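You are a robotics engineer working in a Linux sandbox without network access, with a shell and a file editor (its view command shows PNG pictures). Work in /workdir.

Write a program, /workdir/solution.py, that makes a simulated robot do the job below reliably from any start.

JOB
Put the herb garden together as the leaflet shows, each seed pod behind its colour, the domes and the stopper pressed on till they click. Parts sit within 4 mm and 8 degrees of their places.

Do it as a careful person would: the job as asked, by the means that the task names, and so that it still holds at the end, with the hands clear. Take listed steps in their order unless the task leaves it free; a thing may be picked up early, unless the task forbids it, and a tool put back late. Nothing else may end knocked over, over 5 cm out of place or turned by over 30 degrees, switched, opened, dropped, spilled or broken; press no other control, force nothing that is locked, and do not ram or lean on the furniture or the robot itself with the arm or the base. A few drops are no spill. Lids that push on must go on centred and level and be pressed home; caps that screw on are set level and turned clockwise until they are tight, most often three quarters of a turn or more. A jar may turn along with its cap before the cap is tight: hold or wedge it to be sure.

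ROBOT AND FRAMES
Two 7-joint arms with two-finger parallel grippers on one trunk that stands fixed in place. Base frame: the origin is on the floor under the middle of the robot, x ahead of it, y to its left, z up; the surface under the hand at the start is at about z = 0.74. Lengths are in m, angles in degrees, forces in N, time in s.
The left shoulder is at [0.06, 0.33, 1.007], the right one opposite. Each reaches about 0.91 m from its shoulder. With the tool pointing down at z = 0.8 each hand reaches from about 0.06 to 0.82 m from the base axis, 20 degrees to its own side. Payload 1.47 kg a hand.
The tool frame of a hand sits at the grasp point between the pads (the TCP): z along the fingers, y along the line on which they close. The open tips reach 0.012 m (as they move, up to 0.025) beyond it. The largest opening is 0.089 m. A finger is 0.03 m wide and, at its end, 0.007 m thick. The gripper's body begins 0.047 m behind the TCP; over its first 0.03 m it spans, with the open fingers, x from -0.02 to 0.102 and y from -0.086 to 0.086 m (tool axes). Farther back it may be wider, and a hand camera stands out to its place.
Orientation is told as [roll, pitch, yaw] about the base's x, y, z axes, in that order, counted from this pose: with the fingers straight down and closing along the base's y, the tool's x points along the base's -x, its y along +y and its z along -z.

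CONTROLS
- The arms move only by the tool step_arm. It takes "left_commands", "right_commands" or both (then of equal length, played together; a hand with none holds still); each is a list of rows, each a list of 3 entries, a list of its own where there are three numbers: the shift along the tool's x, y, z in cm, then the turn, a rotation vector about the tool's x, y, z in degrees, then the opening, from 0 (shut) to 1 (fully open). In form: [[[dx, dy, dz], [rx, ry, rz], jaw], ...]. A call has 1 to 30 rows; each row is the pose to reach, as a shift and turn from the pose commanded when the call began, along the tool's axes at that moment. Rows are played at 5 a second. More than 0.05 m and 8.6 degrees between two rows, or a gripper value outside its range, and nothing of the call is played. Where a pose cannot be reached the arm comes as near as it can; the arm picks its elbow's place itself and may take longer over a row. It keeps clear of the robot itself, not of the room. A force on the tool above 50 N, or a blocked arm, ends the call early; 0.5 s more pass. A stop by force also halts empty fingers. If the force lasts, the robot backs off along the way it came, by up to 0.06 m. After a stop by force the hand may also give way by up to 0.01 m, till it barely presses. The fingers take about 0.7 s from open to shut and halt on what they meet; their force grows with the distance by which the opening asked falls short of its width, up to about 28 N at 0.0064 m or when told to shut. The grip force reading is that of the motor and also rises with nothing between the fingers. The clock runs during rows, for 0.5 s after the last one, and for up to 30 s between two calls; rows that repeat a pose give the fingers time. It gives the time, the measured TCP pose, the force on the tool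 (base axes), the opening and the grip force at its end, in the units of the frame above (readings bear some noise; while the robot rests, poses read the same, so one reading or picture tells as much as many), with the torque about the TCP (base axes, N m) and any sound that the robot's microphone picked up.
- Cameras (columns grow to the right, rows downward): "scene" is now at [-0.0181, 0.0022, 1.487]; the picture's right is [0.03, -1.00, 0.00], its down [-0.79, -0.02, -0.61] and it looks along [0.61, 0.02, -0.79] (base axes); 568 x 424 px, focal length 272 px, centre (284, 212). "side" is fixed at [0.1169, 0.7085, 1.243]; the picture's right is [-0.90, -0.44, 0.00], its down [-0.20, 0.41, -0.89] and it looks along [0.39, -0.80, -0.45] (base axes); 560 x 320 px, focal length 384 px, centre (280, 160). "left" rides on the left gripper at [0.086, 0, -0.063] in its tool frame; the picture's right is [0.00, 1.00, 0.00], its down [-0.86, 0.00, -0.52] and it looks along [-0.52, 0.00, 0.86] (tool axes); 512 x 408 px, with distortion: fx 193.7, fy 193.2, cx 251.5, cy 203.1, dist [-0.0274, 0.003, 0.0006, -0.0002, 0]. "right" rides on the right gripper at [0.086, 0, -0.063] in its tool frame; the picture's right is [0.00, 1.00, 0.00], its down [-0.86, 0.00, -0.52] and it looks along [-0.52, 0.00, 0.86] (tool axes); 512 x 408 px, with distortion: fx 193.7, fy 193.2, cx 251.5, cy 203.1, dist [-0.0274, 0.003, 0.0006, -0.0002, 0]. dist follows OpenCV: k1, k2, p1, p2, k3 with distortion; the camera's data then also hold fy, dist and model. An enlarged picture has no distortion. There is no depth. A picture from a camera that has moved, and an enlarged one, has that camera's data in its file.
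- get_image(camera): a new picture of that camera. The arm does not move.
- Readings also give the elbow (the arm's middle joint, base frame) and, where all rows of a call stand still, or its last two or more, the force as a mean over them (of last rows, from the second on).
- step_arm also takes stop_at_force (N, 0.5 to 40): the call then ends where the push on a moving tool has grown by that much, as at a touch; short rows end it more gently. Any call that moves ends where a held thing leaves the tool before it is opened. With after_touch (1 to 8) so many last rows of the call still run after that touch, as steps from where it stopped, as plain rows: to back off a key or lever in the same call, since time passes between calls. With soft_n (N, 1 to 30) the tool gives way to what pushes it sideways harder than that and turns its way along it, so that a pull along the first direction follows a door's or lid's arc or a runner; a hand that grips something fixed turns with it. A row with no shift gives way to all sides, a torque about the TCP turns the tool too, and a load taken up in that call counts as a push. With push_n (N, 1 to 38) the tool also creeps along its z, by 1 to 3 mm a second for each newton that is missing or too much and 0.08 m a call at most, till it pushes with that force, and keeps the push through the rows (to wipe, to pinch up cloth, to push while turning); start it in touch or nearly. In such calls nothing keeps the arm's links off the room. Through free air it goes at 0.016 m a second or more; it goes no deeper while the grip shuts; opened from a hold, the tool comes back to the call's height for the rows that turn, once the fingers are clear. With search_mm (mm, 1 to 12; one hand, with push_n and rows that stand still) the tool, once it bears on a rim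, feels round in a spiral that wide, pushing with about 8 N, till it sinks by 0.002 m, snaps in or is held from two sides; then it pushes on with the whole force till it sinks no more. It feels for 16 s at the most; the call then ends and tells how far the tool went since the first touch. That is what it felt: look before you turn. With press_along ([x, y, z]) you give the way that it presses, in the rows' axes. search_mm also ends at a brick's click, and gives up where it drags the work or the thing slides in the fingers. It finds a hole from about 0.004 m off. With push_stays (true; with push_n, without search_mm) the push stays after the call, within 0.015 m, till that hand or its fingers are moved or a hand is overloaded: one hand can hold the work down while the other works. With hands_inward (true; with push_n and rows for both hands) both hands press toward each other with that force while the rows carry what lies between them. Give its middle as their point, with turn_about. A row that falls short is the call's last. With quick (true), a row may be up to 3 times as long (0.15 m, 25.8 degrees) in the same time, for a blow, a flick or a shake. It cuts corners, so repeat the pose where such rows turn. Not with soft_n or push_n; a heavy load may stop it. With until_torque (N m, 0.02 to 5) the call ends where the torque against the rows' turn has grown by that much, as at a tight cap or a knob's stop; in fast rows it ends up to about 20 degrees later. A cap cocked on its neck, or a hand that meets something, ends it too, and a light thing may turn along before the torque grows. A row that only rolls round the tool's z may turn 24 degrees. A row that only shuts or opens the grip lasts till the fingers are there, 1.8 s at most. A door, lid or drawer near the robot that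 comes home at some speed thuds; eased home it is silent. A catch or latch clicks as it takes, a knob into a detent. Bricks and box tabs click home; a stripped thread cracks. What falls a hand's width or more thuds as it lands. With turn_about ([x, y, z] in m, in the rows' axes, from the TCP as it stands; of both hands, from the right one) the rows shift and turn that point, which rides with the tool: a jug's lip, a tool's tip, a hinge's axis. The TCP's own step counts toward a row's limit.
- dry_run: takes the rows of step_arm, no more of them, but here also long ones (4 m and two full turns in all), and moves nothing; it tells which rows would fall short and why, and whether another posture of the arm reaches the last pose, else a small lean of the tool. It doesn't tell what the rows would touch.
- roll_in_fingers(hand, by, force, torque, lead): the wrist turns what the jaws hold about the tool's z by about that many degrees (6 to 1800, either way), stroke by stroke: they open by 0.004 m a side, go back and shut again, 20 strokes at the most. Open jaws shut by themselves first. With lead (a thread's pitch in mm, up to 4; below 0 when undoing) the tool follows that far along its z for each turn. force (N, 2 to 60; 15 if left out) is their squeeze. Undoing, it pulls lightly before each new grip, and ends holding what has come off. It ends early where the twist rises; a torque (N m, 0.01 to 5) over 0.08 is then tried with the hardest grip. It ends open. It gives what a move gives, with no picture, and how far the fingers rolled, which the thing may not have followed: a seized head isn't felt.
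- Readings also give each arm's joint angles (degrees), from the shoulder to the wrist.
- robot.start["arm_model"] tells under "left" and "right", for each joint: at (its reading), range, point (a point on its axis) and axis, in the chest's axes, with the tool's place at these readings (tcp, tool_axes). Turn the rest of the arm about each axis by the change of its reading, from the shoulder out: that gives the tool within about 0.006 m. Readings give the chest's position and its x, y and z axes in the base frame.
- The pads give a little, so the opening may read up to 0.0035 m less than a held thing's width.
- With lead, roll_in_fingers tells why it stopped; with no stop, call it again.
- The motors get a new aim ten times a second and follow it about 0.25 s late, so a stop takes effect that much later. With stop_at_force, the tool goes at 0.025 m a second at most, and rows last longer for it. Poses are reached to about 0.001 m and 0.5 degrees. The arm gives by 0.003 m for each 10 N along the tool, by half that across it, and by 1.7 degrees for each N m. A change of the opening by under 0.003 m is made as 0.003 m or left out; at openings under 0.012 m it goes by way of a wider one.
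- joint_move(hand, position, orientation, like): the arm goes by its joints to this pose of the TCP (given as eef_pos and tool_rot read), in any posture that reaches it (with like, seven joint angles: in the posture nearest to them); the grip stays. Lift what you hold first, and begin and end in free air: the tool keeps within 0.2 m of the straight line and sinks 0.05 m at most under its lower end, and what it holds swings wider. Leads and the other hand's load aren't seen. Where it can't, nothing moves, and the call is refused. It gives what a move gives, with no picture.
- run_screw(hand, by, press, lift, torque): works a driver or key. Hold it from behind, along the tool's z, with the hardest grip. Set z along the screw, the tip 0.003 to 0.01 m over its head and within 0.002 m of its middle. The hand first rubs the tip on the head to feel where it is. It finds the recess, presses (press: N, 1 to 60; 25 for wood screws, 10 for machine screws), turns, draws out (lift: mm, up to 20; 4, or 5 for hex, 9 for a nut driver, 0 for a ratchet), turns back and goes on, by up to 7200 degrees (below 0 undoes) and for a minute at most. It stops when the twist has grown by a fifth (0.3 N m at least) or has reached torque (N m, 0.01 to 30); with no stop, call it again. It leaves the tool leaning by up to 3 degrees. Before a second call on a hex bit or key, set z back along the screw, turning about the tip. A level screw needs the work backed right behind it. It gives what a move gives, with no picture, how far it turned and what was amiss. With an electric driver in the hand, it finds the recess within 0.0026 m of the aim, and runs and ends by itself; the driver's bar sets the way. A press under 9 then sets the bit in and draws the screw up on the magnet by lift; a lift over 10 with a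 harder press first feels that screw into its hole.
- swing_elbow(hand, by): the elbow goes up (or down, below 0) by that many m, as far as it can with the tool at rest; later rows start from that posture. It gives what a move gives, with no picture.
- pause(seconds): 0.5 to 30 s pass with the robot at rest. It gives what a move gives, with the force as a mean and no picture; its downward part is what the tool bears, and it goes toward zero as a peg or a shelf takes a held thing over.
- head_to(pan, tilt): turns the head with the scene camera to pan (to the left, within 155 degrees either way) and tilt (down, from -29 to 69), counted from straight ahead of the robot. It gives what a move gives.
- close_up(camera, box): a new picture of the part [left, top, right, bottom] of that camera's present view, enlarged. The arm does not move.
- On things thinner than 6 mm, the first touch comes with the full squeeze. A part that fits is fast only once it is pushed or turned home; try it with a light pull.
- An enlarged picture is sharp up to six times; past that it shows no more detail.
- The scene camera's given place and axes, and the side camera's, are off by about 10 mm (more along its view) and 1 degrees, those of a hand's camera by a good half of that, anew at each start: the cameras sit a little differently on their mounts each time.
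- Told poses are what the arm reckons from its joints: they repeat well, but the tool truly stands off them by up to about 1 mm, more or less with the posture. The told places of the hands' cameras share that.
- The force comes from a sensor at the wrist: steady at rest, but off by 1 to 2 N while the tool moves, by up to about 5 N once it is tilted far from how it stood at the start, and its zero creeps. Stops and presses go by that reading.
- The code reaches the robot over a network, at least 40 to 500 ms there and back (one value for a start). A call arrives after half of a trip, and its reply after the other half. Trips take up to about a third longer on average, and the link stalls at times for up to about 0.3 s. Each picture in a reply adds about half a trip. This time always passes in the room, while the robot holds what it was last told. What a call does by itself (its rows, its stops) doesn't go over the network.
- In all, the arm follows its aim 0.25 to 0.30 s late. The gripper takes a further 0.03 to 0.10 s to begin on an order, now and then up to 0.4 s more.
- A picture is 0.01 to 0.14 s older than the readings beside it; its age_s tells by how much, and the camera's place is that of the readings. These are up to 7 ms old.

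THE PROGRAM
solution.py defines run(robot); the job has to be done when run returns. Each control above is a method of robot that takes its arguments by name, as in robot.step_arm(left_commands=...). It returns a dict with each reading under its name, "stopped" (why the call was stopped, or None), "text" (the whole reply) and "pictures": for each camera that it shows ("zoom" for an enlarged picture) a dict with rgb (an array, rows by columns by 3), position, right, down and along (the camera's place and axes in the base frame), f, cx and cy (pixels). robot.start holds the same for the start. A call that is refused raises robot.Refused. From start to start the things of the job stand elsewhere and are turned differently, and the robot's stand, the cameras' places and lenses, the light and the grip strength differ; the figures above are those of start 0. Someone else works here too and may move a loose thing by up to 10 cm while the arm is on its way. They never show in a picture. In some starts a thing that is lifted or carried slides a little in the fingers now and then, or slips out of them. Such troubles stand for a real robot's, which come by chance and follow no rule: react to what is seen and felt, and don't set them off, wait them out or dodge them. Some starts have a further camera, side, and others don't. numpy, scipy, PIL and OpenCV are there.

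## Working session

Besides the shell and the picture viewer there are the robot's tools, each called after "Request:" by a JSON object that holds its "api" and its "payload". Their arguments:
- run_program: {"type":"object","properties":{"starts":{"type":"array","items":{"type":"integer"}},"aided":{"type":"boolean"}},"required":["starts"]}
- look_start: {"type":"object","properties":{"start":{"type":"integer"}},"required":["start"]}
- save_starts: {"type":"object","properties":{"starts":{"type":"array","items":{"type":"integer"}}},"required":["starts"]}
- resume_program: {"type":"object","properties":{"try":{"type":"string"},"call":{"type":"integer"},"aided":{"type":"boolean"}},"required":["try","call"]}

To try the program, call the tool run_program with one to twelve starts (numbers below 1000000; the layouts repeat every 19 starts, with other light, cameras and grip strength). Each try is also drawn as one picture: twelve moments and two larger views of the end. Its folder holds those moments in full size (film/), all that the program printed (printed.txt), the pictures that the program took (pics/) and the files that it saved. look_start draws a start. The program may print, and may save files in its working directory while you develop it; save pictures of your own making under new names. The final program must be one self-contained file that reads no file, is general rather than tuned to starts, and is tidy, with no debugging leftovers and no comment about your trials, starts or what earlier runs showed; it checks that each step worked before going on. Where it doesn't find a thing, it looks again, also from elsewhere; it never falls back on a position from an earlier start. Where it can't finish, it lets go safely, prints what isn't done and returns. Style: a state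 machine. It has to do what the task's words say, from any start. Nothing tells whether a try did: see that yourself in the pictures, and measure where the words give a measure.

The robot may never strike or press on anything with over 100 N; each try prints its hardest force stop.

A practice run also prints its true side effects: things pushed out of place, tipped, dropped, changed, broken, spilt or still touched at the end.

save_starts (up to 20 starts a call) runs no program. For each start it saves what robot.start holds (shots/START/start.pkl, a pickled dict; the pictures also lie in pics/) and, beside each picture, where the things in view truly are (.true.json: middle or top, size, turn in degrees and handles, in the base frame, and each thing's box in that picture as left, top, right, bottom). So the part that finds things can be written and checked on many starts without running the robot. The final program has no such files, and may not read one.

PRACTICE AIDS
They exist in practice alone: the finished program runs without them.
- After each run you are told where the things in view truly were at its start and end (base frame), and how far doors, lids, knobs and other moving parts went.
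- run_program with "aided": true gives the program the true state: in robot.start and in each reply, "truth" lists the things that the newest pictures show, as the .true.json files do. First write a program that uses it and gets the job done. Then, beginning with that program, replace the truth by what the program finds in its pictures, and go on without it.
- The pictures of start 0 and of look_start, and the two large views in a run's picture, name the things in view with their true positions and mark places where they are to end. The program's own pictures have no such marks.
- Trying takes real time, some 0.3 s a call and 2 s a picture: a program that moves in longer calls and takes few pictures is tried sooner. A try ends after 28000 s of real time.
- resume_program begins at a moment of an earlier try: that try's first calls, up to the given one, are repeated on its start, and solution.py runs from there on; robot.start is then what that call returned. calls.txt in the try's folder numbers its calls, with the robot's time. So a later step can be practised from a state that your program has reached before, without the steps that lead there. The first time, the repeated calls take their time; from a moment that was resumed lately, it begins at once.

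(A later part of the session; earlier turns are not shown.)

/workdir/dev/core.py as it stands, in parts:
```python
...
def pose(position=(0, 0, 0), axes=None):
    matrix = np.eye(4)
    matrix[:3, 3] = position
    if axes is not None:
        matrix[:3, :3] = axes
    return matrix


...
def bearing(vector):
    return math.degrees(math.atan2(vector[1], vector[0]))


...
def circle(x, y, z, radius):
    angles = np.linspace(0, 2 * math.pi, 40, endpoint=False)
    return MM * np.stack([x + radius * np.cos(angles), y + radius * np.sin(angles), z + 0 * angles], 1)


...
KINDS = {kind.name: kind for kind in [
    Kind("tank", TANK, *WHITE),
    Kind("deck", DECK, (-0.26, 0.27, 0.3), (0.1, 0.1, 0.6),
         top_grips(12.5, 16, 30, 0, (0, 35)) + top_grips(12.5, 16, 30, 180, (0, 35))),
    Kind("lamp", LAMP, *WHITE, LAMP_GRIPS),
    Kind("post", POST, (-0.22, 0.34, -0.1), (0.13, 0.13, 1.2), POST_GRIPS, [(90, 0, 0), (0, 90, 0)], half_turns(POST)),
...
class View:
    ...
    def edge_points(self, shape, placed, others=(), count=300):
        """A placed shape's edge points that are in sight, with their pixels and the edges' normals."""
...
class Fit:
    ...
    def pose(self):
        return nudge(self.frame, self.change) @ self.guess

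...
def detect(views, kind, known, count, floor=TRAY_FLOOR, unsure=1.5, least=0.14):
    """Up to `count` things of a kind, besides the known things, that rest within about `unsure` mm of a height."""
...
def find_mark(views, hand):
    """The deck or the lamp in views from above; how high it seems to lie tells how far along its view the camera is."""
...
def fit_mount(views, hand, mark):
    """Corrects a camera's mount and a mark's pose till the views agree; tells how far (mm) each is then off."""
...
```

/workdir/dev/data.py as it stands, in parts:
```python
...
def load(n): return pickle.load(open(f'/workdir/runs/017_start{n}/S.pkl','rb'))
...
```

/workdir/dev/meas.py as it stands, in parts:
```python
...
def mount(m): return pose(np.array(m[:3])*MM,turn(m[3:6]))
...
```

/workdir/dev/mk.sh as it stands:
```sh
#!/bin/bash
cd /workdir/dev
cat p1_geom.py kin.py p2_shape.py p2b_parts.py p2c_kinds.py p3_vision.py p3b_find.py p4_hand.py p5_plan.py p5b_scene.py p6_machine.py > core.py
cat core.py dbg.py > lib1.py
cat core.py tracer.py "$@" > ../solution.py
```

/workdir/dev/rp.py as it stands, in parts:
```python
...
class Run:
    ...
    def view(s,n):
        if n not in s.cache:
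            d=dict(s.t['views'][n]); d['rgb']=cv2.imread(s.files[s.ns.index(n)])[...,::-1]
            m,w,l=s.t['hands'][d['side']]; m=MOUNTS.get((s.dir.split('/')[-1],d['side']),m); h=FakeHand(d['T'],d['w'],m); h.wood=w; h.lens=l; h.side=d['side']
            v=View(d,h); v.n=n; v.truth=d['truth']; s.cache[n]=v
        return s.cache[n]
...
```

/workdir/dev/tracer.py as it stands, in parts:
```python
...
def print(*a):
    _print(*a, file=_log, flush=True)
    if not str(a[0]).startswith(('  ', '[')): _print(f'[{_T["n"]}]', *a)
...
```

```bash
cd /workdir; ls runs | tail -20; sed -n 1,60p runs/044_start133/log.txt | cut -c1-220; cat dev/shots.py
```

```text
042_start127
042_start128
042_start129
042_start130
043_start131
043_start132
043_start133
043_start134
043_start135
043_start136
043_start137
043_start146
044_start133
044_start138
044_start139
044_start142
044_start143
044_start146
044_start147
044_start165
    mount [-6.13  0.75  8.12] [-0.59 -0.37 -0.07] [0.45 0.5  0.41 0.41 0.42 0.41 0.45]
    mount [-6.01  0.45  8.34] [-0.64 -0.36 -0.12] [0.45 0.51 0.4  0.41 0.41 0.41 0.42]
    mount [-6.32 -0.3   8.5 ] [-0.77 -0.31 -0.11] [0.45 0.51 0.4  0.42 0.39 0.43 0.39]
    mount [-6.39  0.45  9.11] [-0.62 -0.29 -0.08] [0.44 0.51 0.4  0.42 0.41 0.42 0.39]
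    mount [-6.45  0.35  8.84] [-0.64 -0.29 -0.09] [0.46 0.52 0.4  0.41 0.39 0.43 0.42]
    mount [-1.39 -0.28 -3.71] [-0.3  -0.38  0.42] [0.92 0.96 0.94 0.92 0.89 0.9 ]
    mount [-0.29 -0.21 -3.37] [-0.28 -0.52  0.05] [0.91 0.62 0.96 0.94 0.92 0.9  0.9 ]
    mount [-1.47 -0.06 -3.77] [-0.27 -0.27  0.02] [0.92 0.62 0.95 0.94 0.92 0.89 0.9 ]
    mount [-1.47 -0.14 -3.81] [-0.29 -0.27  0.01] [0.91 0.62 0.94 0.94 0.92 0.89 0.9 ]
    mount [-1.46  0.01 -3.79] [-0.26 -0.27  0.03] [0.91 0.61 0.95 0.94 0.92 0.89 0.9 ]
[47 85s cpu11] survey
    61 survey   TANK    q0.42 n651 d[-0.03 -0.02  0.    0.    0.   -0.01]
    stock tank[581 -67 775]t0 deck[519 192 758]t0 lamp[ 541 -394  761]t0 post[ 509 -485  752]t90 filter[621 329 768]t0 basket[547 324 765]t0 basket[472 320 765]t0 basket[397 316 765]t0 basil[ 388 -401  772]t0 chive[ 389 
[61 110s cpu40] choose
  == filter left at [621.12 329.   767.76] heading 0 lean 0
    64 approach FILTER  q0.60 n222 d[-0.1   1.41 -3.21  0.    0.    0.  ]
    64 approach FILTER  q0.65 n221 d[-0.51  1.51 -3.72  0.21  0.37  0.  ]
    64 approach FILTER  q0.59 n222 d[-0.11  1.41 -3.21 -0.    0.    0.  ]
    66 grasp    lower False -> -0.6 F[ 0.4  0.  -0.3]
    67 grasp    FILTER  q0.60 n206 d[-0.18 -0.02 -0.05  0.    0.    0.  ]
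    67 grasp    FILTER  q0.62 n206 d[-0.23  0.04  0.02  0.13  0.33  0.  ]
    67 grasp    FILTER  q0.60 n206 d[-0.19 -0.01 -0.06  0.    0.    0.  ]
    70 grasp    lift True dF[-0.7  0.  -0.4]
    call 70 width 32.0
    call 73 place heading 180 lean -0 [  34.   40.    1.   80.   -1.   60. -146.]
    74 align    FILTER  q0.76 n174 d[ 1.41 -0.55 -0.31  0.17  0.09 -0.  ]
    74 align    FILTER  q0.77 n174 d[ 1.43 -0.54 -0.28  0.27  0.13 -0.  ]
    74 align    TANK    q0.41 n248 d[-3.91  0.61 -0.01  0.    0.    0.14]
    77 align    FILTER  q0.85 n207 d[-0.4   0.33 -0.05  0.07 -0.08  0.  ]
    77 align    FILTER  q0.86 n207 d[-0.7   0.3  -0.45  0.14 -0.28  0.  ]
    77 align    TANK    q0.49 n477 d[-0.23 -2.33 -0.71  0.    0.   -2.09]
    79 align    FILTER  q0.83 n211 d[-0.09 -0.13  0.2  -0.02 -0.04  0.  ]
    79 align    FILTER  q0.83 n212 d[-0.34 -0.16 -0.13 -0.01 -0.2  -0.01]
    79 align    TANK    q0.49 n740 d[ 0.18 -2.42 -1.11 -0.    0.   -1.98]
    81 align    FILTER  q0.82 n211 d[ 0.16 -0.21 -0.46 -0.01 -0.02 -0.  ]
    81 align    FILTER  q0.83 n210 d[ 0.   -0.22 -0.66  0.01 -0.12 -0.  ]
    81 align    TANK    q0.50 n1014 d[-0.11 -2.55 -1.03 -0.    0.   -2.06]
    83 insert   lower True -> 8.1 F[ 0.4 -0.4 -0.4]
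    85 insert   press 18 idle[ 0.2  0.  -0.5] moved[-0.5 -0.7 -3.6] F[ 2.  -0.5  0.5]
    88 check    FILTER  q0.76 n235 d[ 0.44 -0.22 -2.33 -0.23 -0.51  0.  ]
    88 check    FILTER  q0.77 n236 d[ 0.74 -0.21 -2.63 -0.22 -0.67  0.  ]
[88 187s cpu42] press
    91 press    lower True -> 7.2 F[ 0.3 -0.3  0.2]
    93 press    press 30 idle[ 0.5 -0.2 -0.2] moved[ 0.3  0.3 -1.9] F[ 0.1 -0.3  1. ]
    96 check    FILTER  q0.66 n237 d[-0.16  0.43 -3.59  1.67  0.32  0.  ]
    96 check    FILTER  q0.63 n226 d[ 1.94 -1.62 -5.06 -0.67 -1.09  0.  ]
filter: the part sits askew
[96 201s cpu42] recover
[96 201s cpu42] choose
  == filter left at [589.95 -33.29 768.37] heading 178 lean 0
    99 approach FILTER  q0.62 n198 d[-0.19  0.23 -0.59  0.    0.    0.  ]
    99 approach FILTER  q0.75 n193 d[ 0.32  1.6  -1.82  1.44 -1.    0.  ]
    99 approach FILTER  q0.60 n198 d[-0.19  0.27 -0.7   0.    0.    0.  ]
    101 grasp    lower False -> -0.3 F[ 0.6 -0.3  0.1]
    102 grasp    FILTER  q0.61 n172 d[-0.06  0.01 -0.12  0.    0.   -0.  ]
    102 grasp    FILTER  q0.74 n177 d[ 0.42  1.19 -0.59  1.17 -0.88  0.  ]
    102 grasp    FILTER  q0.60 n173 d[-0.06  0.03 -0.13  0.    0.    0.  ]
    105 grasp    lift False dF[-0.2  0.1 -2.2]
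filter: the part is stuck fast
[105 216s cpu43] recover
"""shots.py RUN:call,call,... (one row each) -> /tmp/m.png, by the calls' numbers in calls.txt"""
import sys,glob,cv2,numpy as np
def files(d):
    calls=[int(l.split()[0]) for l in open(f'/workdir/runs/{d}/calls.txt') if 'close_up' in l]
    fs=sorted(glob.glob(f'/workdir/runs/{d}/pics/*_zoom.png')); assert len(fs)==len(calls),(len(fs),len(calls)); return dict(zip(calls,fs))
if __name__=='__main__':
    rows=[]
    for a in sys.argv[1:]:
        d,ns=a.split(':'); F=files(d); out=[]
        for n in map(int,ns.split(',')):
            i=cv2.resize(cv2.imread(F[n]),(375,299),interpolation=cv2.INTER_AREA); cv2.putText(i,f'{d[-3:]}:{n}',(4,18),0,0.6,(0,255,255),2); out.append(i)
        rows.append(np.hstack(out))
    cv2.imwrite('/tmp/m.png',np.vstack(rows))
```

```bash
cd /workdir; ls runs/044_start133 | head -30; ls runs/044_start133/f*.jpg | head -40; grep -n "stock" runs/044_start133/log.txt | head -3; cat dev/tracer.py | head -120
```

```text
calls.txt
f061_survey.jpg
f064_approach.jpg
f067_grasp.jpg
f074_align.jpg
f077_align.jpg
f079_align.jpg
f081_align.jpg
f088_check.jpg
f096_check.jpg
f099_approach.jpg
f102_grasp.jpg
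f124_approach.jpg
f127_grasp.jpg
f158_survey.jpg
f161_approach.jpg
f164_grasp.jpg
f189_approach.jpg
f192_grasp.jpg
f235_survey.jpg
f238_approach.jpg
f241_grasp.jpg
f266_approach.jpg
f269_grasp.jpg
f312_survey.jpg
f315_approach.jpg
f318_grasp.jpg
f364_survey.jpg
f383_approach.jpg
f386_grasp.jpg
runs/044_start133/f061_survey.jpg
runs/044_start133/f064_approach.jpg
runs/044_start133/f067_grasp.jpg
runs/044_start133/f074_align.jpg
runs/044_start133/f077_align.jpg
runs/044_start133/f079_align.jpg
runs/044_start133/f081_align.jpg
runs/044_start133/f088_check.jpg
runs/044_start133/f096_check.jpg
runs/044_start133/f099_approach.jpg
runs/044_start133/f102_grasp.jpg
runs/044_start133/f124_approach.jpg
runs/044_start133/f127_grasp.jpg
runs/044_start133/f158_survey.jpg
runs/044_start133/f161_approach.jpg
runs/044_start133/f164_grasp.jpg
runs/044_start133/f189_approach.jpg
runs/044_start133/f192_grasp.jpg
runs/044_start133/f235_survey.jpg
runs/044_start133/f238_approach.jpg
runs/044_start133/f241_grasp.jpg
runs/044_start133/f266_approach.jpg
runs/044_start133/f269_grasp.jpg
runs/044_start133/f312_survey.jpg
runs/044_start133/f315_approach.jpg
runs/044_start133/f318_grasp.jpg
runs/044_start133/f364_survey.jpg
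runs/044_start133/f383_approach.jpg
runs/044_start133/f386_grasp.jpg
runs/044_start133/f408_approach.jpg
runs/044_start133/f411_grasp.jpg
runs/044_start133/f454_survey.jpg
runs/044_start133/f457_approach.jpg
runs/044_start133/f460_grasp.jpg
runs/044_start133/f482_approach.jpg
runs/044_start133/f485_grasp.jpg
runs/044_start133/f528_survey.jpg
runs/044_start133/f533_approach.jpg
runs/044_start133/f536_grasp.jpg
runs/044_start133/f552_approach.jpg
13:    stock tank[581 -67 775]t0 deck[519 192 758]t0 lamp[ 541 -394  761]t0 post[ 509 -485  752]t90 filter[621 329 768]t0 basket[547 324 765]t0 basket[472 320 765]t0 basket[397 316 765]t0 basil[ 388 -401  772]t0 chive[ 389 -276  772]t0 thyme[ 389 -338  772]t0 stopper[ 458 -430  754]t0 dome[ 634 -275  761]t0 dome[ 556 -274  761]t0 dome[ 466 -273  760]t0 ['basil', 'chive', 'thyme']
90:    stock tank[581 -70 775]t0 deck[519 192 758]t0 lamp[ 541 -394  761]t0 post[ 509 -485  752]t90 basket[547 324 765]t0 basket[472 320 765]t0 basket[397 316 765]t0 basil[ 388 -401  772]t0 chive[ 389 -276  772]t0 thyme[ 389 -338  772]t0 stopper[ 458 -430  754]t0 dome[ 634 -275  761]t0 dome[ 556 -274  761]t0 dome[ 466 -273  760]t0 filter[590 -34 773]t1 ['basil', 'chive', 'thyme']
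132:    stock tank[581 -70 775]t0 deck[519 192 758]t0 lamp[ 541 -394  761]t0 post[ 509 -485  752]t90 basket[547 324 765]t0 basket[472 320 765]t0 basket[397 316 765]t0 basil[ 388 -401  772]t0 chive[ 389 -276  772]t0 thyme[ 389 -338  772]t0 stopper[ 458 -430  754]t0 dome[ 634 -275  761]t0 dome[ 556 -274  761]t0 dome[ 466 -273  760]t0 filter[590 -34 774]t0 ['basil', 'chive', 'thyme']


# ======== development trace (not part of the program) ========
import os, time, pickle
np.set_printoptions(precision=2, suppress=True, linewidth=200)
_T = dict(truth={}, n=0, state='', t=0, all=None, fits=[], scenes={})
_print = print; _log = open('log.txt', 'w')
def print(*a):
    _print(*a, file=_log, flush=True)
    if not str(a[0]).startswith(('  ', '[')): _print(f'[{_T["n"]}]', *a)
def _truth(lst):
    out = []
    for t in lst:
        n = t['name']; x, y, z = t['centre']
        if 'tray' in n or 'leaf' in n: continue
        out.append((n, np.array(t['centre']), t['yaw'], t['tilt'], t['foot_top_z']))
    return out
class _Rb:
    def __init__(s, r): s._r = r; s.start = r.start; s.Refused = r.Refused
    def __getattr__(s, k):
        f = getattr(s._r, k)
        def g(**kw):
            try: r = f(**kw)
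            except s.Refused as e: print('refused', k, str(e)[:80]); raise
            _T['n'] += 1; _T['t'] = r.get('time_s', _T['t']); _T['last'] = r
            if r.get('heard') or (r.get('stopped') and 'stop_at_force' not in kw): print('    call' if r.get('heard') == 'snap' else 'call', _T['n'], k, 'heard', r.get('heard'), 'stopped', r.get('stopped'))
            if k == 'close_up': _T['truth'] = r.get('truth') or []
            return r
        return g
def _wrap_state(name):
    f = getattr(Gardener, name)
    def g(self):
        _T['state'] = name; _T['g'] = self
        if name in ('choose', 'recover', 'survey', 'finish', 'press', 'put_aside'): print(f'[{_T["n"]} {_T["t"]:.0f}s cpu{time.process_time():.0f}] {name}')
        if name == 'choose': _T['scenes'][_T['n']] = dict(built={k: (t.kind.name, t.pose) for k, t in self.scene.built.items()}, loose=[(t.kind.name, t.pose) for t in self.scene.loose],
            floors=self.scene.floors, extent=self.scene.extent, setbacks=self.setbacks, fixtures=self.scene.fixtures[::4, ::4].copy(), hand=self.hand.side, picks=list(self.picks))
        r = f(self)
        if name == 'choose' and r.name == 'APPROACH':
            T = self.thing.pose @ self.grip.tool
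            print('  ==', self.seat.name, self.hand.side, 'at', self.thing.middle * 1000, 'heading %.0f lean %.0f' % (bearing(np.cross(UP, T[:3, 1])), math.degrees(math.asin(T[2, 0]))))
        if name == 'grasp': print('    call', _T['n'], 'width %.1f' % (self.hand.opening * 1000))
        if name == 'carry': T = self.aim; print('    call', _T['n'], 'place heading %.0f lean %.0f' % (bearing(np.cross(UP, T[:3, 1])), math.degrees(math.asin(T[2, 0]))), self.hand.joints.round())
        return r
    setattr(Gardener, name, g)
for _s in State:
    if _s.name != 'DONE': _wrap_state(_s.name.lower())
_fit = Fit.__init__
def _fit2(self, views, shape, guess, spread, frame=None, others=(), **kw):
    _fit(self, views, shape, guess, spread, frame, others, **kw)
    import sys
    if any(sys._getframe(k).f_code.co_name in ('detect', 'find_stray', 'fit_mount') for k in (1, 2)) or not views: return
    name = [k for k, v in globals().items() if v is shape and k.isupper()][0]
    print(f'    {_T["n"]} {_T["state"]:8s} {name:7s} q{self.quality:.2f} n{sum(len(m[1]) for m in self.matches)} d{self.change}')
    v = views[-1]; fn = f'f{_T["n"]:03d}_{_T["state"]}.jpg'
    im = cv2.imread(fn) if os.path.exists(fn) else np.clip(v.image, 0, 255).astype('u1')[..., ::-1].copy()
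    for u, w in v.edge_points(shape, self.pose, others, 150)[1]: cv2.circle(im, (int(u * 16), int(w * 16)), 12, (0, 0, 255), -1, cv2.LINE_AA, 4)
    cv2.imwrite(fn, im, [cv2.IMWRITE_JPEG_QUALITY, 92])
    _T['fits'].append(dict(n=_T['n'], state=_T['state'], name=name, views=[u.n for u in views], guess=guess, spread=spread, frame=frame, pose=self.pose, q=self.quality,
                           others=[(o.kind.name, o.pose) for o in others]))
Fit.__init__ = _fit2
_view = View.__init__
_T['views'] = {}
def _view2(self, picture, hand):
    _view(self, picture, hand); self.n = _T['n']
    _T['views'][self.n] = dict({k: v for k, v in picture.items() if k != 'rgb'}, T=hand.pose, w=hand.opening, side=hand.side, state=_T['state'], truth=_T['truth'])
View.__init__ = _view2
_lower = Hand.lower
def _lower2(self, height, *a, **kw):
    r = _lower(self, height, *a, **kw); print(f'    {_T["n"]} {_T["state"]:8s} lower {r} -> {(self.height - height) * 1000:.1f} F{self.force}'); return r
Hand.lower = _lower2
_lift = Hand.lift
def _lift2(self, height, idle):
    r = _lift(self, height, idle); print(f'    {_T["n"]} {_T["state"]:8s} lift {r} dF{self.force - idle}'); return r
Hand.lift = _lift2
_press = Hand.press
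def _press2(self, force, idle, **kw):
    p = self.pose[:3, 3]; r = _press(self, force, idle, **kw); print(f'    {_T["n"]} {_T["state"]:8s} press {force} idle{idle} moved{(self.pose[:3, 3] - p) * 1000} F{self.force}'); return r
Hand.press = _press2
_stock = Scene.take_stock
def _stock2(self, *a, **kw):
    r = _stock(self, *a, **kw); print('    stock', *[f'{t.kind.name}{(t.middle * 1000).round().astype(int)}t{angle_between(t.pose[:3, 2], UP):.0f}' for t in self.things() if t in self.loose or t.kind.name == 'tank'], [s.kind.name for s in self.seats[5:8]]); return r
Scene.take_stock = _stock2
_sm = solve_mount
def solve_mount(fits):
    M, P = _sm(fits); print('    mount', M[:3, 3] * 1000, turn_vector(M[:3, :3]), np.array([f.quality for f in fits])); return M, P
_run = run
def run(robot):
    try: _run(_Rb(robot))
    finally:
        g = _T.get('g')
        pickle.dump(dict(fits=_T['fits'], scenes=_T['scenes'], views=_T['views'], hands={h.side: (h.mount, h.wood, h.lens) for h in g.hands}), open('trace.pkl', 'wb'))
```

Request:
{"api": "save_starts", "payload": {"starts": [133]}}

```text
shots/133: start.pkl, pics/000_scene.true.json, pics/000_right.true.json, pics/000_left.true.json, pics/000_side.true.json
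```

```bash
cd /workdir; python3 - <<'E'
import json,cv2,numpy as np
for t in json.load(open('shots/133/pics/000_scene.true.json')):
    print(str(t)[:250])
d='runs/044_start133/'
ims=[cv2.imread(d+f) for f in ('f064_approach.jpg','f074_align.jpg','f081_align.jpg','f088_check.jpg','f096_check.jpg','f102_grasp.jpg')]
print([i.shape for i in ims])
ims=[cv2.resize(i,(512,408)) for i in ims]
cv2.imwrite('/tmp/m.png',np.vstack([np.hstack(ims[:3]),np.hstack(ims[3:])]))
E
grep -h mount runs/04[14]_start*/log.txt | awk 'NR%5==0' | cut -c1-120
```

```text
time_s
things
[(410, 512, 3), (410, 512, 3), (410, 512, 3), (410, 512, 3), (410, 512, 3), (410, 512, 3)]
    mount [  4.48  10.51 -17.05] [ 0.01  0.24 -0.36] [0.89 0.89 0.88 0.93 0.92 0.92 0.9 ]
    mount [ 4.87  6.48 19.05] [-0.14 -0.21  0.04] [0.78 0.72 0.94 0.92 0.93 0.93 0.94]
    mount [ 4.55  6.51 -3.36] [-0.47 -0.19  0.33] [0.88 0.88 0.86 0.92 0.89 0.91 0.86]
    mount [ 0.05 -4.08  4.98] [-0.88  0.58 -0.46] [0.75 0.86 0.92 0.94 0.92 0.89 0.93]
    mount [ 2.78 -0.64 -9.4 ] [0.32 0.13 0.21] [0.85 0.87 0.86 0.89 0.87 0.88 0.86]
    mount [ 3.64 -6.89 -8.63] [-0.41 -0.33  0.56] [0.76 0.91 0.93 0.94 0.93 0.94 0.93]
    mount [-0.86 -3.54 -0.58] [ 0.18  0.19 -0.75] [0.87 0.9  0.89 0.91 0.9  0.89 0.88]
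    mount [-0.28 -5.47 -4.84] [-0.06 -0.48 -0.15] [0.78 0.82 0.92 0.92 0.93 0.91 0.89]
    mount [-2.62  5.11 -2.62] [-0.18 -0.26  0.45] [0.87 0.9  0.89 0.92 0.91 0.9  0.88]
    mount [-0.89 -0.94  1.36] [ 0.08 -0.14  0.48] [0.8  0.78 0.93 0.87 0.94 0.9  0.9 ]
    mount [ 9.66  4.46 10.41] [-0.35 -0.61  0.29] [0.88 0.86 0.86 0.91 0.91 0.91 0.88]
    mount [ 2.66 -2.34  1.53] [-0.48  0.09  0.19] [0.92 0.63 0.95 0.93 0.93 0.85 0.9 ]
    mount [ 1.51 -5.14  9.6 ] [-0.37 -0.01 -0.09] [0.83 0.86 0.84 0.87 0.86 0.86 0.84]
    mount [-0.62 -1.16 -3.51] [0.38 0.43 0.19] [0.75 0.76 0.94 0.92 0.95 0.93 0.94]
    mount [-4.11  0.4   8.99] [ 0.68  0.51 -0.01] [0.88 0.87 0.88 0.92 0.92 0.91 0.89]
    mount [ 3.88  2.41 -2.65] [-0.23  0.1  -0.35] [0.92 0.64 0.96 0.94 0.94 0.95 0.89]
    mount [-6.45  0.35  8.84] [-0.64 -0.29 -0.09] [0.46 0.52 0.4  0.41 0.39 0.43 0.42]
    mount [-1.46  0.01 -3.79] [-0.26 -0.27  0.03] [0.91 0.61 0.95 0.94 0.92 0.89 0.9 ]
    mount [-3.79  4.78 -1.24] [-0.01 -0.53 -0.17] [0.85 0.89 0.87 0.92 0.88 0.87 0.85]
    mount [ 6.58 -5.   -3.44] [-1.24  0.1   0.05] [0.84 0.87 0.94 0.92 0.92 0.87 0.89]
    mount [ 1.36 -3.42 -7.6 ] [0.32 0.03 0.22] [0.86 0.85 0.85 0.9  0.91 0.9  0.85]
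    mount [-0.14  4.67  6.73] [-0.1  -0.01  0.23] [0.89 0.62 0.96 0.93 0.93 0.93 0.92]
    mount [2.11 0.49 6.45] [0.06 0.55 0.49] [0.86 0.88 0.85 0.88 0.88 0.89 0.86]
    mount [  5.8    1.   -12.03] [0.07 0.15 0.13] [0.6  0.78 0.94 0.9  0.94 0.86 0.93]
    mount [-3.1  -2.88 -1.03] [-0.72  0.26  0.46] [0.87 0.83 0.87 0.9  0.9  0.9  0.87]
    mount [ 1.66 -0.56  8.46] [-0.19 -0.25 -0.59] [0.89 0.59 0.95 0.91 0.92 0.92 0.91]
    mount [ 1.88 -2.57 -7.22] [ 0.44 -0.11  0.87] [0.78 0.76 0.76 0.85 0.83 0.83 0.81]
    mount [-3.11  1.42 -3.89] [-0.86  0.14 -0.44] [0.92 0.65 0.94 0.91 0.9  0.93 0.89]
    mount [ 1.39 -3.96 -3.06] [0.6  0.08 0.41] [0.85 0.89 0.88 0.91 0.91 0.89 0.88]
    mount [-1.49 -5.53 -7.25] [-0.06  0.07  0.05] [0.81 0.81 0.94 0.94 0.94 0.94 0.94]
    mount [ 0.22 -1.06  9.43] [0.9  0.7  0.19] [0.83 0.84 0.85 0.88 0.89 0.88 0.86]
    mount [ 2.45 -0.49  1.68] [-0.17 -0.27  0.66] [0.87 0.63 0.95 0.94 0.94 0.92 0.92]
```

View /tmp/m.png

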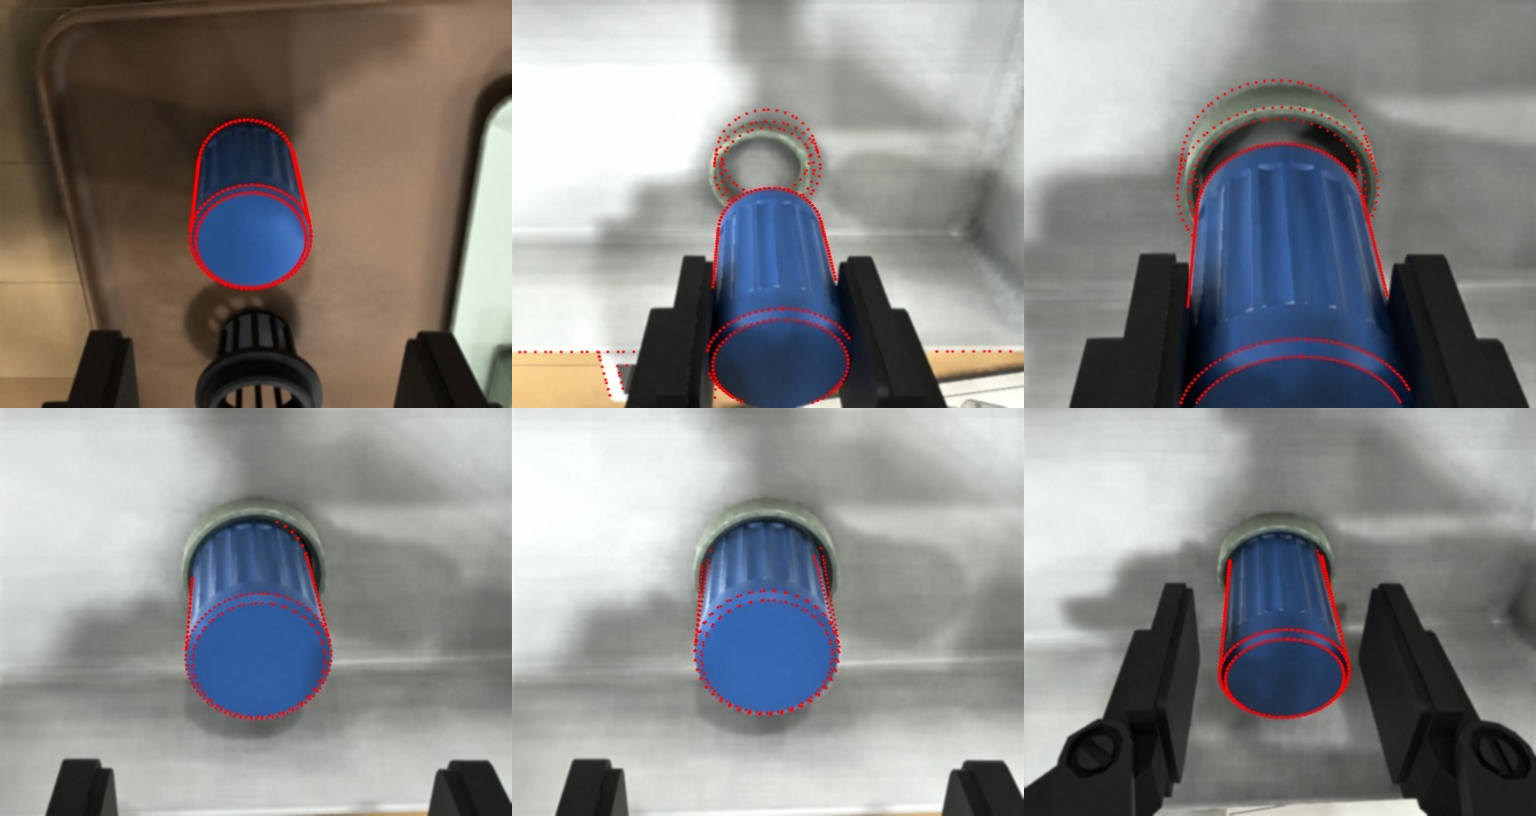

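```bash
cd /workdir; cat dev/p3b_find.py; cat dev/rp.py
```

```text
# ----------------------------------------------------------------------------------------------
# Finding things
# ----------------------------------------------------------------------------------------------


WOOD = (0, 0, -0.2), (0.12, 0.12, 1.0)
TRAY = (0.04, 0.14, -0.7), (0.12, 0.14, 1.2)


def tint(image):
    """Log ratios of red and of blue to green, and log brightness; light only adds to these."""
    red, green, blue = np.moveaxis(np.log(image + 4), -1, 0)
    return np.stack([red - green, blue - green, (red + green + blue) / 3], -1)


def wood_tint(views):
    """The tint of the table top, which is most of what is bright and warmer than white in views of the table."""
    tints = np.concatenate([tint(view.image[::4, ::4]).reshape(-1, 3) for view in views])
    white = np.percentile(tints[tints[:, 2] > np.percentile(tints[:, 2], 60), 1], 97)
    warm = tints[tints[:, 1] < white - 0.22]
    return np.median(warm[warm[:, 2] > np.median(warm[:, 2])], 0)


def likeness(view, colour, tolerance):
    """How well each pixel of a view matches a colour, from 0 to 1."""
    off = (tint(view.image) - view.hand.wood - colour) / tolerance
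    return 1 / (1 + (0.7 * (off ** 2).sum(-1)) ** 2)


def covered(view, things, margin):
    """The pixels of a view that things or the hand's own fingers cover."""
    mask = np.zeros(view.size[::-1], np.uint8)
    for shape, place in view.screens + [(thing.shape, thing.pose) for thing in things]:
        for triangle in view.project(apply(place, shape.triangles)).round().astype(np.int32):
            cv2.fillConvexPoly(mask, triangle, 1)
    return cv2.dilate(mask, np.ones((2 * margin + 1,) * 2)) > 0


def sample(view, layer, points):
    """The values of a picture's layer where points show; NaN outside the picture."""
    pixels = view.project(points)
    column, row = np.moveaxis(np.clip(pixels.round(), 0, view.size - 1).astype(int), -1, 0)
    return np.where(view.contains(pixels, 0)[..., None], layer[row, column], np.nan)


def best_sample(views, layers, points):
    """The highest value that any view's layer has where points show; NaN where none shows them."""
    return np.fmax.reduce([sample(view, layer[..., None], points)[..., 0] for view, layer in zip(views, layers)])


def bareness(view):
    """How well each pixel matches the table's wood or the trays."""
    return np.maximum(likeness(view, *WOOD), likeness(view, *TRAY))


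def patch_score(views, layers, rest, spots):
    """How well views show a thing's colour on it and bare ground beside it, for rows of (x, y, z, yaw)."""
    cos, sin = np.cos(np.radians(spots[:, 3:])), np.sin(np.radians(spots[:, 3:]))
    x, y, z = np.concatenate([rest.inside, *rest.beside]).T
    points = np.stack([cos * x - sin * y, sin * x + cos * y, z + 0 * cos], -1) + spots[:, None, :3]
    total, weight = 0, 0
    for view, layer in zip(views, layers):
        inside, low, high = np.split(sample(view, layer, points), [len(rest.inside), -len(rest.beside[1])], 1)
        seen = np.isfinite(inside[..., 0]).mean(1)
        beside = np.nan_to_num(np.fmax(low[..., 1], high[..., 1]), nan=0.6).mean(1)
        total, weight = total + np.nan_to_num(inside[..., 0]).mean(1) * beside * seen ** 2, weight + seen ** 3
    return total / np.maximum(weight, 1)


def proposals(views, layers, rest, floor, count):
    """The likeliest distinct places of a thing that rests in a given way, with their scores."""
    random = np.random.default_rng(0)
    step = np.array([1, 1, 0, 0]) * (2 * MM + rest.radius / 12) + [0, 0, 0, 8 * rest.turns]
    seeds = np.concatenate([view.cast(np.argwhere(layer[..., 0] > 0.3)[:, ::-1], floor + rest.height / 2)
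                            for view, layer in zip(views, layers)])
    seeds = np.unique((seeds[:, :2] / step[0] / 2).round(), axis=0) * step[0] * 2
    yaws = np.arange(0, 360, 12) if rest.turns else [0]
    spots = np.array([(x, y, floor, yaw) for x, y in seeds for yaw in yaws]).reshape(-1, 4)
    scores = np.concatenate([patch_score(views, layers, rest, part) for part in np.array_split(spots, 20)])
    found = []
    while len(found) < 5 * count and len(spots) and scores.max() > 0.15:
        best = first = spots[scores.argmax()]
        for shrink in (1, 1, 0.7, 0.5, 0.3, 0.2):
            trials = np.vstack([best, best + shrink * step * random.normal(size=(200, 4))])
            trial_scores = patch_score(views, layers, rest, trials)
            best = trials[trial_scores.argmax()]
        found.append((trial_scores.max(), flat_pose(*best) @ rest.pose))
        for spot in (first, best):
            near = length(spots[:, :2] - spot[:2]) < 0.015 + 0.6 * rest.radius
            scores[near & (np.abs(wrap(spots[:, 3] - spot[3])) < 60)] = 0
    return sorted(found, key=lambda entry: -entry[0])[:count]


def colour_layers(views, kind, known):
    """For each view: where it shows the kind's colour, and where bare ground, leaving out known things."""
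    layers = []
    for view in views:
        colour = likeness(view, kind.colour, kind.tolerance)
        layers.append(np.dstack([colour, np.clip(bareness(view) - colour, 0, 1)]))
        layers[-1][covered(view, known, 2)] = np.nan
    return layers


def showing(views, point, margin=20):
    return [view for view in views if view.contains(view.project(point), margin)]


def detect(views, kind, known, count, floor=TRAY_FLOOR, unsure=1.5, least=0.14):
    """Up to `count` things of a kind, besides the known things, that rest within about `unsure` mm of a height."""
    layers = colour_layers(views, kind, known)
    rated = []
    for rank, rest in enumerate(kind.rests):
        for score, guess in proposals(views, layers, rest, floor, count + 3):
            if score > 0.25:
                slack, frame = 3 + 30 * rest.radius, Thing(kind, guess).frame
                spread = (kind.stretch * slack, slack, unsure * kind.ranged, 0, 0, 3 * rest.turns)
                guesses = [guess, Thing(kind, guess).twin] if kind.shape in (TANK, DECK) else [guess]
                fit = likeliest(*[Fit(showing(views, frame[:3, 3], 0), kind.shape, one, spread, frame, known)
                                  for one in guesses], doubt=1)
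                if score * fit.quality > least:
                    rated.append((score ** 2 * fit.quality * (0.7 if rank else 1), Thing(kind, fit.pose)))
    found = []
    for _, thing in sorted(rated, key=lambda entry: -entry[0]):
        if all(length(thing.middle - other.middle) > 0.03 for other in found):
            found.append(thing)
    return found[:count]


class Blob:
    """The space near a point that views show in a kind's colour, leaving out known things of that colour."""

    CELL = 4 * MM

    def __init__(self, views, kind, near, known):
        self.kind, self.corner = kind, np.append(near[:2] - 0.18, TABLE)
        self.grid = self.corner + self.CELL * np.stack(np.indices((90, 90, 40)), -1)
        alike = [thing for thing in known if length((thing.kind.colour - kind.colour) / kind.tolerance) < 0.8]
        layers = [likeness(view, kind.colour, kind.tolerance) for view in views]
        shown = np.array([sample(view, np.where(covered(view, alike, 2), np.nan, layer)[..., None], self.grid)[..., 0]
                          for view, layer in zip(views, layers)])
        self.density = (np.nansum(shown, 0) / np.maximum(np.isfinite(shown).sum(0) + 0.3, 2.5)) ** 2

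    def fill(self, poses, beside=False):
        """The mean density on the kind's shape, or just beside it, for each of many poses."""
        rest = self.kind.rests[0]
        points = apply(inverse(rest.pose), np.vstack(rest.beside) if beside else rest.inside)
        cells = (spread_out(points, poses) - self.corner) / self.CELL
        return ndimage.map_coordinates(self.density, np.moveaxis(cells, -1, 0), order=1).mean(1)

    def guesses(self, count):
        """Poses in many attitudes in which the kind's shape fills the densest places well."""
        shape, turns, random = self.kind.shape, not self.kind.round, np.random.default_rng(0)
        attitudes = [turn((0, 0, 137.5 * index)) @ turn((0, math.degrees(math.acos(z)), 0)) @ turn((0, 0, spin))
                     for index, z in enumerate(np.linspace(1, -1, 30)) for spin in range(0, 360, 45 if turns else 360)]
        spread = np.repeat((min(40, shape.radius / MM), 60 * turns), 3)
        blur, rated = ndimage.gaussian_filter(self.density, shape.radius / self.CELL / 3, mode="constant"), []
        for _ in range(3):
            peak = self.grid[np.unravel_index(blur.argmax(), blur.shape)]
            blur[length(self.grid - peak) < 1.3 * shape.radius] = 0
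            poses = np.array([pose(peak, axes) @ pose(-shape.middle) for axes in attitudes])
            for step in (0.3, 0.3, 0.2, 0.2, 0.1, 0.1, 0.05):
                changes = np.vstack([np.zeros(6), step * spread * random.normal(size=(39, 6))])
                trials = (poses[:, None] @ nudge(pose(shape.middle), changes)).reshape(-1, 4, 4)
                scores = (self.fill(trials) - 0.7 * self.fill(trials, beside=True)).reshape(len(poses), -1)
                poses = trials[len(changes) * np.arange(len(poses)) + scores.argmax(1)]
            rated += zip(scores.max(1), poses)
        rated.sort(key=lambda entry: -entry[0])
        return [place for score, place in rated[:count] if score > max(0.05, 0.4 * rated[0][0])]


def find_stray(views, lost, known):
    """The things (one at most) that are like a lost one and lie at or near its last place, in whatever pose."""
    kind, shape, fits = lost.kind, lost.shape, []
    blob = Blob(views, kind, lost.middle, known)
    guesses = [lost.pose, *blob.guesses(45)]
    for spread in ((4, 4, 4, 10, 10, 5), (4, 4, 4, 6, 6, 3), (2, 2, 2, 4, 4, 2)):
        frames = [guess @ pose(shape.middle) for guess in guesses]
        fits = [Fit(showing(views, frame[:3, 3], 0), shape, guess, spread, frame, known)
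                for guess, frame in zip(guesses, frames)]
        fits.sort(key=lambda fit: -fit.quality * math.sqrt(blob.fill(fit.pose[None])[0]))
        guesses = [fit.pose for fit in fits[:4]] + [fits[0].pose @ flip for flip in half_turns(shape)[:3]]
    return [Thing(kind, fit.pose, stray=True) for fit in fits[:1] if fit.quality > 0.33]


def still_there(views, thing, others):
    """Whether the views that show a thing's place show the thing."""
    seeing, kind = showing(views, thing.middle), thing.kind
    if not seeing:
        return True
    skin = apply(thing.pose @ inverse(kind.rests[0].pose), kind.rests[0].inside)
    colour = [sample(view, likeness(view, kind.colour, kind.tolerance)[..., None], skin) for view in seeing]
    fit = Fit(seeing, thing.shape, thing.pose, (1.5, 1.5, 1, 0, 0, 0.7), pose(thing.middle), others)
    return np.nanmean(colour) > 0.35 and fit.quality > 0.25


def read_labels(views, deck):
    """The herbs whose colours the deck's labels show, hole by hole."""
    labels = MM * np.array([lattice((x - 22, y - 5, DECK_TOP), (x + 22, y + 5, DECK_TOP), 3) for x, y in LABELS])
    tints = np.hstack([sample(view, tint(view.image) - view.hand.wood, apply(deck.pose, labels)) for view in views])
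    hues = unit(np.array([KINDS[herb].colour - deck.kind.colour for herb in HERBS])[:, :2])
    strengths = np.nanpercentile((tints - deck.kind.colour)[..., :2] @ hues.T, 75, axis=1)
    herbs = [HERBS[row.argmax()] for row in strengths if row.max() > 0.12]
    if len(set(herbs)) < len(HERBS):
        raise Setback("the deck's labels can't be read")
    return herbs


def find_mark(views, hand):
    """The deck or the lamp in views from above; how high it seems to lie tells how far along its view the camera is."""
    marks = [thing for name in ("deck", "lamp") for thing in detect(views, KINDS[name], [], 1, unsure=14, least=0.25)]
    if not marks:
        raise Setback(f"the {hand.side} camera shows neither the deck nor the lamp")
    mark = min(marks, key=lambda thing: abs(thing.middle[1] - hand.arm.shoulder[1]))
    sight = views[0].camera[:3, 2]
    offset = (TRAY_FLOOR - mark.pose[2, 3]) / sight[2]
    hand.mount, mark.pose = hand.mount @ pose(offset * UP), shifted(mark.pose, offset * sight)
    return mark


def solve_mount(fits):
    """How a camera truly sits on its mount and where a level thing is, from fits of it seen from several sides."""
    place = fits[0].guess

    def gaps(values):
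        mount, placed = nudge(np.eye(4), values[:6]), nudge(place, values[6:]) @ place
        rows = [values / (15, 15, 15, 2, 2, 2, 30, 30, 0.01, 0.02, 0.02, 5)]
        for view, points, normals, _, found, clearness in (match for fit in fits for match in fit.matches):
            pixels = view.pixels(apply(inverse(view.told @ mount) @ placed, points))
            rows.append(((pixels - found) * normals).sum(1) * clearness / view.scale(place[:3, 3]) / MM)
        return np.concatenate(rows)

    best = optimize.least_squares(gaps, np.zeros(12), loss="soft_l1")
    return nudge(np.eye(4), best.x[:6]), nudge(place, best.x[6:]) @ place


def fit_mount(views, hand, mark):
    """Corrects a camera's mount and a mark's pose till the views agree; tells how far (mm) each is then off."""
    for slack, share in ((10, 0.8), (7, 0.6), (4, 0), (2, 0), (3, 0)):
        spread = slack * np.array([1, 1, 0.7, 0.05, 0.05, 0.15])
        fits = [Fit([view], mark.shape, mark.pose, spread, pose(mark.middle)) for view in views]
        least = share * np.median([fit.quality for fit in fits])
        hand.mount, mark.pose = solve_mount([fit for fit in fits if fit.quality >= least])
    return np.array([length(fit.change[:2]) if fit.quality > 0.3 else np.inf for fit in fits])


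from data import *
import glob,json
MOUNTS=pickle.load(open('/workdir/dev/M.pkl','rb'))
class Run:
    def __init__(s,name):
        s.dir=sorted(glob.glob(f'/workdir/runs/{name}*'))[0]; s.t=pickle.load(open(s.dir+'/trace.pkl','rb')); s.cache={}
        s.files=sorted(glob.glob(s.dir+'/pics/*_zoom.png'),key=lambda f:int(f.split('/')[-1].split('_')[0])); s.ns=sorted(s.t['views'])
    def view(s,n):
        if n not in s.cache:
            d=dict(s.t['views'][n]); d['rgb']=cv2.imread(s.files[s.ns.index(n)])[...,::-1]
            m,w,l=s.t['hands'][d['side']]; m=MOUNTS.get((s.dir.split('/')[-1],d['side']),m); h=FakeHand(d['T'],d['w'],m); h.wood=w; h.lens=l; h.side=d['side']
            v=View(d,h); v.n=n; v.truth=d['truth']; s.cache[n]=v
        return s.cache[n]
    def fits(s,state=None,name=None): return [f for f in s.t['fits'] if state in (None,f['state']) and name in (None,f['name'])]
    def refit(s,f,**kw):
        a=dict(views=[s.view(n) for n in f['views']],shape=globals()[f['name']],guess=f['guess'],spread=f['spread'],frame=f['frame'],others=[Thing(KINDS[k],T) for k,T in f['others']]); a.update(kw)
        return Fit(**a)
```

```bash
cd /workdir; python3 - <<'E'
import json,cv2,numpy as np
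for t in json.load(open('shots/133/pics/000_scene.true.json'))['things']:
    print(str(t)[:200])
E
head -30 runs/044_start133/calls.txt | cut -c1-160
```

```text
{'name': 'herb garden tank', 'centre': [0.582, -0.07, 0.775], 'size': [0.27, 0.147, 0.07], 'yaw': -90.0, 'tilt': 0, 'foot_top_z': [0.74, 0.81], 'box': [234, 169, 308, 212]}
{'name': 'filter cartridge', 'centre': [0.623, 0.33, 0.77], 'size': [0.032, 0.032, 0.052], 'yaw': -87.0, 'tilt': 0, 'foot_top_z': [0.744, 0.796], 'box': [160, 188, 174, 203]}
{'name': 'grow deck', 'centre': [0.519, 0.191, 0.76], 'size': [0.27, 0.118, 0.032], 'yaw': 3.0, 'tilt': 0, 'foot_top_z': [0.744, 0.776], 'box': [188, 185, 223, 249]}
{'name': 'net basket', 'centre': [0.396, 0.317, 0.766], 'size': [0.045, 0.045, 0.044], 'yaw': -87.0, 'tilt': 0, 'foot_top_z': [0.744, 0.788], 'box': [156, 239, 171, 254]}
{'name': 'basil seed pod', 'centre': [0.388, -0.4, 0.772], 'size': [0.028, 0.028, 0.056], 'yaw': -91.0, 'tilt': 0, 'foot_top_z': [0.744, 0.8], 'box': [363, 209, 374, 224]}
{'name': 'net basket', 'centre': [0.472, 0.321, 0.766], 'size': [0.045, 0.045, 0.044], 'yaw': -87.0, 'tilt': 0, 'foot_top_z': [0.744, 0.788], 'box': [157, 221, 172, 235]}
{'name': 'chive seed pod', 'centre': [0.389, -0.275, 0.772], 'size': [0.028, 0.028, 0.056], 'yaw': -91.0, 'tilt': 0, 'foot_top_z': [0.744, 0.8], 'box': [330, 214, 340, 228]}
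{'name': 'net basket', 'centre': [0.548, 0.326, 0.766], 'size': [0.045, 0.045, 0.044], 'yaw': -87.0, 'tilt': 0, 'foot_top_z': [0.744, 0.788], 'box': [159, 204, 173, 218]}
{'name': 'thyme seed pod', 'centre': [0.388, -0.337, 0.772], 'size': [0.028, 0.028, 0.056], 'yaw': -91.0, 'tilt': 0, 'foot_top_z': [0.744, 0.8], 'box': [346, 212, 357, 226]}
{'name': 'lamp post', 'centre': [0.509, -0.484, 0.752], 'size': [0.024, 0.016, 0.19], 'yaw': -91.0, 'tilt': 90, 'foot_top_z': [0.744, 0.76], 'box': [363, 173, 388, 212]}
{'name': 'grow lamp', 'centre': [0.54, -0.393, 0.761], 'size': [0.2, 0.118, 0.034], 'yaw': 179.0, 'tilt': 0, 'foot_top_z': [0.744, 0.778], 'box': [330, 171, 368, 211]}
{'name': 'sprouting dome', 'centre': [0.633, -0.275, 0.761], 'size': [0.044, 0.044, 0.034], 'yaw': -91.0, 'tilt': 0, 'foot_top_z': [0.744, 0.778], 'box': [311, 169, 322, 181]}
{'name': 'sprouting dome', 'centre': [0.556, -0.274, 0.761], 'size': [0.044, 0.044, 0.034], 'yaw': -91.0, 'tilt': 0, 'foot_top_z': [0.744, 0.778], 'box': [316, 184, 327, 196]}
{'name': 'sprouting dome', 'centre': [0.466, -0.273, 0.761], 'size': [0.044, 0.044, 0.034], 'yaw': -91.0, 'tilt': 0, 'foot_top_z': [0.744, 0.778], 'box': [322, 200, 334, 212]}
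{'name': 'filler stopper', 'centre': [0.457, -0.429, 0.755], 'size': [0.025, 0.025, 0.022], 'yaw': -91.0, 'tilt': 0, 'foot_top_z': [0.744, 0.765], 'box': [363, 199, 371, 207]}
{'name': 'brown parts tray', 'centre': [0.516, 0.246, 0.747], 'size': [0.28, 0.33, 0.014], 'yaw': -87.0, 'tilt': 0, 'foot_top_z': [0.74, 0.754], 'box': [146, 180, 231, 267]}
1 3.2 s joint_move
2 4.8 s step_arm
3 8.5 s joint_move
4 10.0 s step_arm
5 10.3 s close_up
6 13.0 s joint_move
7 14.5 s step_arm
8 15.0 s close_up
9 22.5 s joint_move
10 23.9 s step_arm
11 24.3 s close_up
12 27.6 s joint_move
13 29.1 s step_arm
14 29.4 s close_up
15 31.6 s joint_move
16 33.2 s step_arm
17 33.6 s close_up
18 36.2 s joint_move
19 37.7 s step_arm
20 38.1 s close_up
21 40.6 s joint_move
22 42.1 s step_arm
23 42.5 s close_up
24 48.9 s joint_move
25 50.4 s step_arm
26 52.2 s joint_move
27 53.7 s step_arm
28 54.1 s close_up
29 56.7 s joint_move
30 58.2 s step_arm
```

```bash
cd /workdir/dev; cat data.py | head -50; cat > e50.py <<'E'
from rp import *
R=Run('044_start133')
vs=[R.view(n) for n in (5,8,11,14,17,20,23)]
h=vs[0].hand
for v in vs: v.hand=h
h.mount=np.eye(4)
h.arm=type('A',(),dict(shoulder=np.array([0.06,0.33,1.007])))
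for name in ('deck','lamp'):
    for t in detect(vs[:2],KINDS[name],[],1,unsure=14,least=0.25): print(name,t.middle,bearing(t.pose[:3,0]))
mark=find_mark(vs[:2],h); print(mark.kind.name,mark.middle,bearing(mark.pose[:3,0]),h.mount[:3,3])
print(fit_mount(vs,h,mark)); print(h.mount[:3,3],mark.middle,bearing(mark.pose[:3,0]))
ims=[]
for v in vs[:6]:
    im=np.clip(v.image,0,255).astype('u1')[...,::-1].copy()
    for u,w in v.edge_points(mark.shape,mark.pose,(),300)[1]: cv2.circle(im,(int(u),int(w)),1,(0,0,255),-1)
    ims.append(cv2.resize(im,(512,408)))
cv2.imwrite('/tmp/m.png',np.vstack([np.hstack(ims[:3]),np.hstack(ims[3:])]))
E
./mk.sh >/dev/null; cp core.py ../solution.py; python3 e50.py
```

```text
from lib1 import *
import pickle,time,sys
np.set_printoptions(precision=2,suppress=True,linewidth=190)
NS=(1,5,6,8,11,12,13,14,15,16,17,18)
def load(n): return pickle.load(open(f'/workdir/runs/017_start{n}/S.pkl','rb'))
def views(S,pre,hands=None):
    out=[]
    for k,p in S.items():
        if k.startswith(pre):
            h=FakeHand(p['T'],p['w'],np.eye(4)); h.side=p['side']; h.lens=S['lens'][h.side]; v=View(p,h); v.name=k; out.append(v)
    return out
def truth(S):
    out=[]
    for t in S['truth']:
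        n=t['name']; x,y,z=t['centre']; f=t['foot_top_z'][0]; T=flat_pose(x,y,f,t['yaw'])
        if 'tray' in n or 'leaf' in n: continue
        if 'tank' in n: T=T@flat_pose(0,-0.0145,0)
        if 'grow lamp' in n: T=T@flat_pose(0,0.0455,0)
        if 'post' in n: T=flat_pose(x,y,z,t['yaw']+90)@pose((0.095,0,0),np.array([[0,0,-1],[1,0,0],[0,-1,0.]]))
        key={'herb':'tank','filter':'filter','net':'basket','sprouting':'dome','filler':'stopper','lamp':'post'}.get(n.split()[0], n.split()[1] if n.startswith('grow') else n.split()[0])
        out.append((key,T))
    return out
deck [0.52 0.18 0.77] 3.2436410090724395
lamp [0.56 0.18 0.77] -176.71731189981875
lamp [0.56 0.18 0.76] -176.71731189981875 [0.   0.   0.01]
[0.1  0.61 1.35 0.61 0.4  0.2  3.43]
[-0.01  0.    0.01] [0.55 0.19 0.76] -176.65450610536203
```

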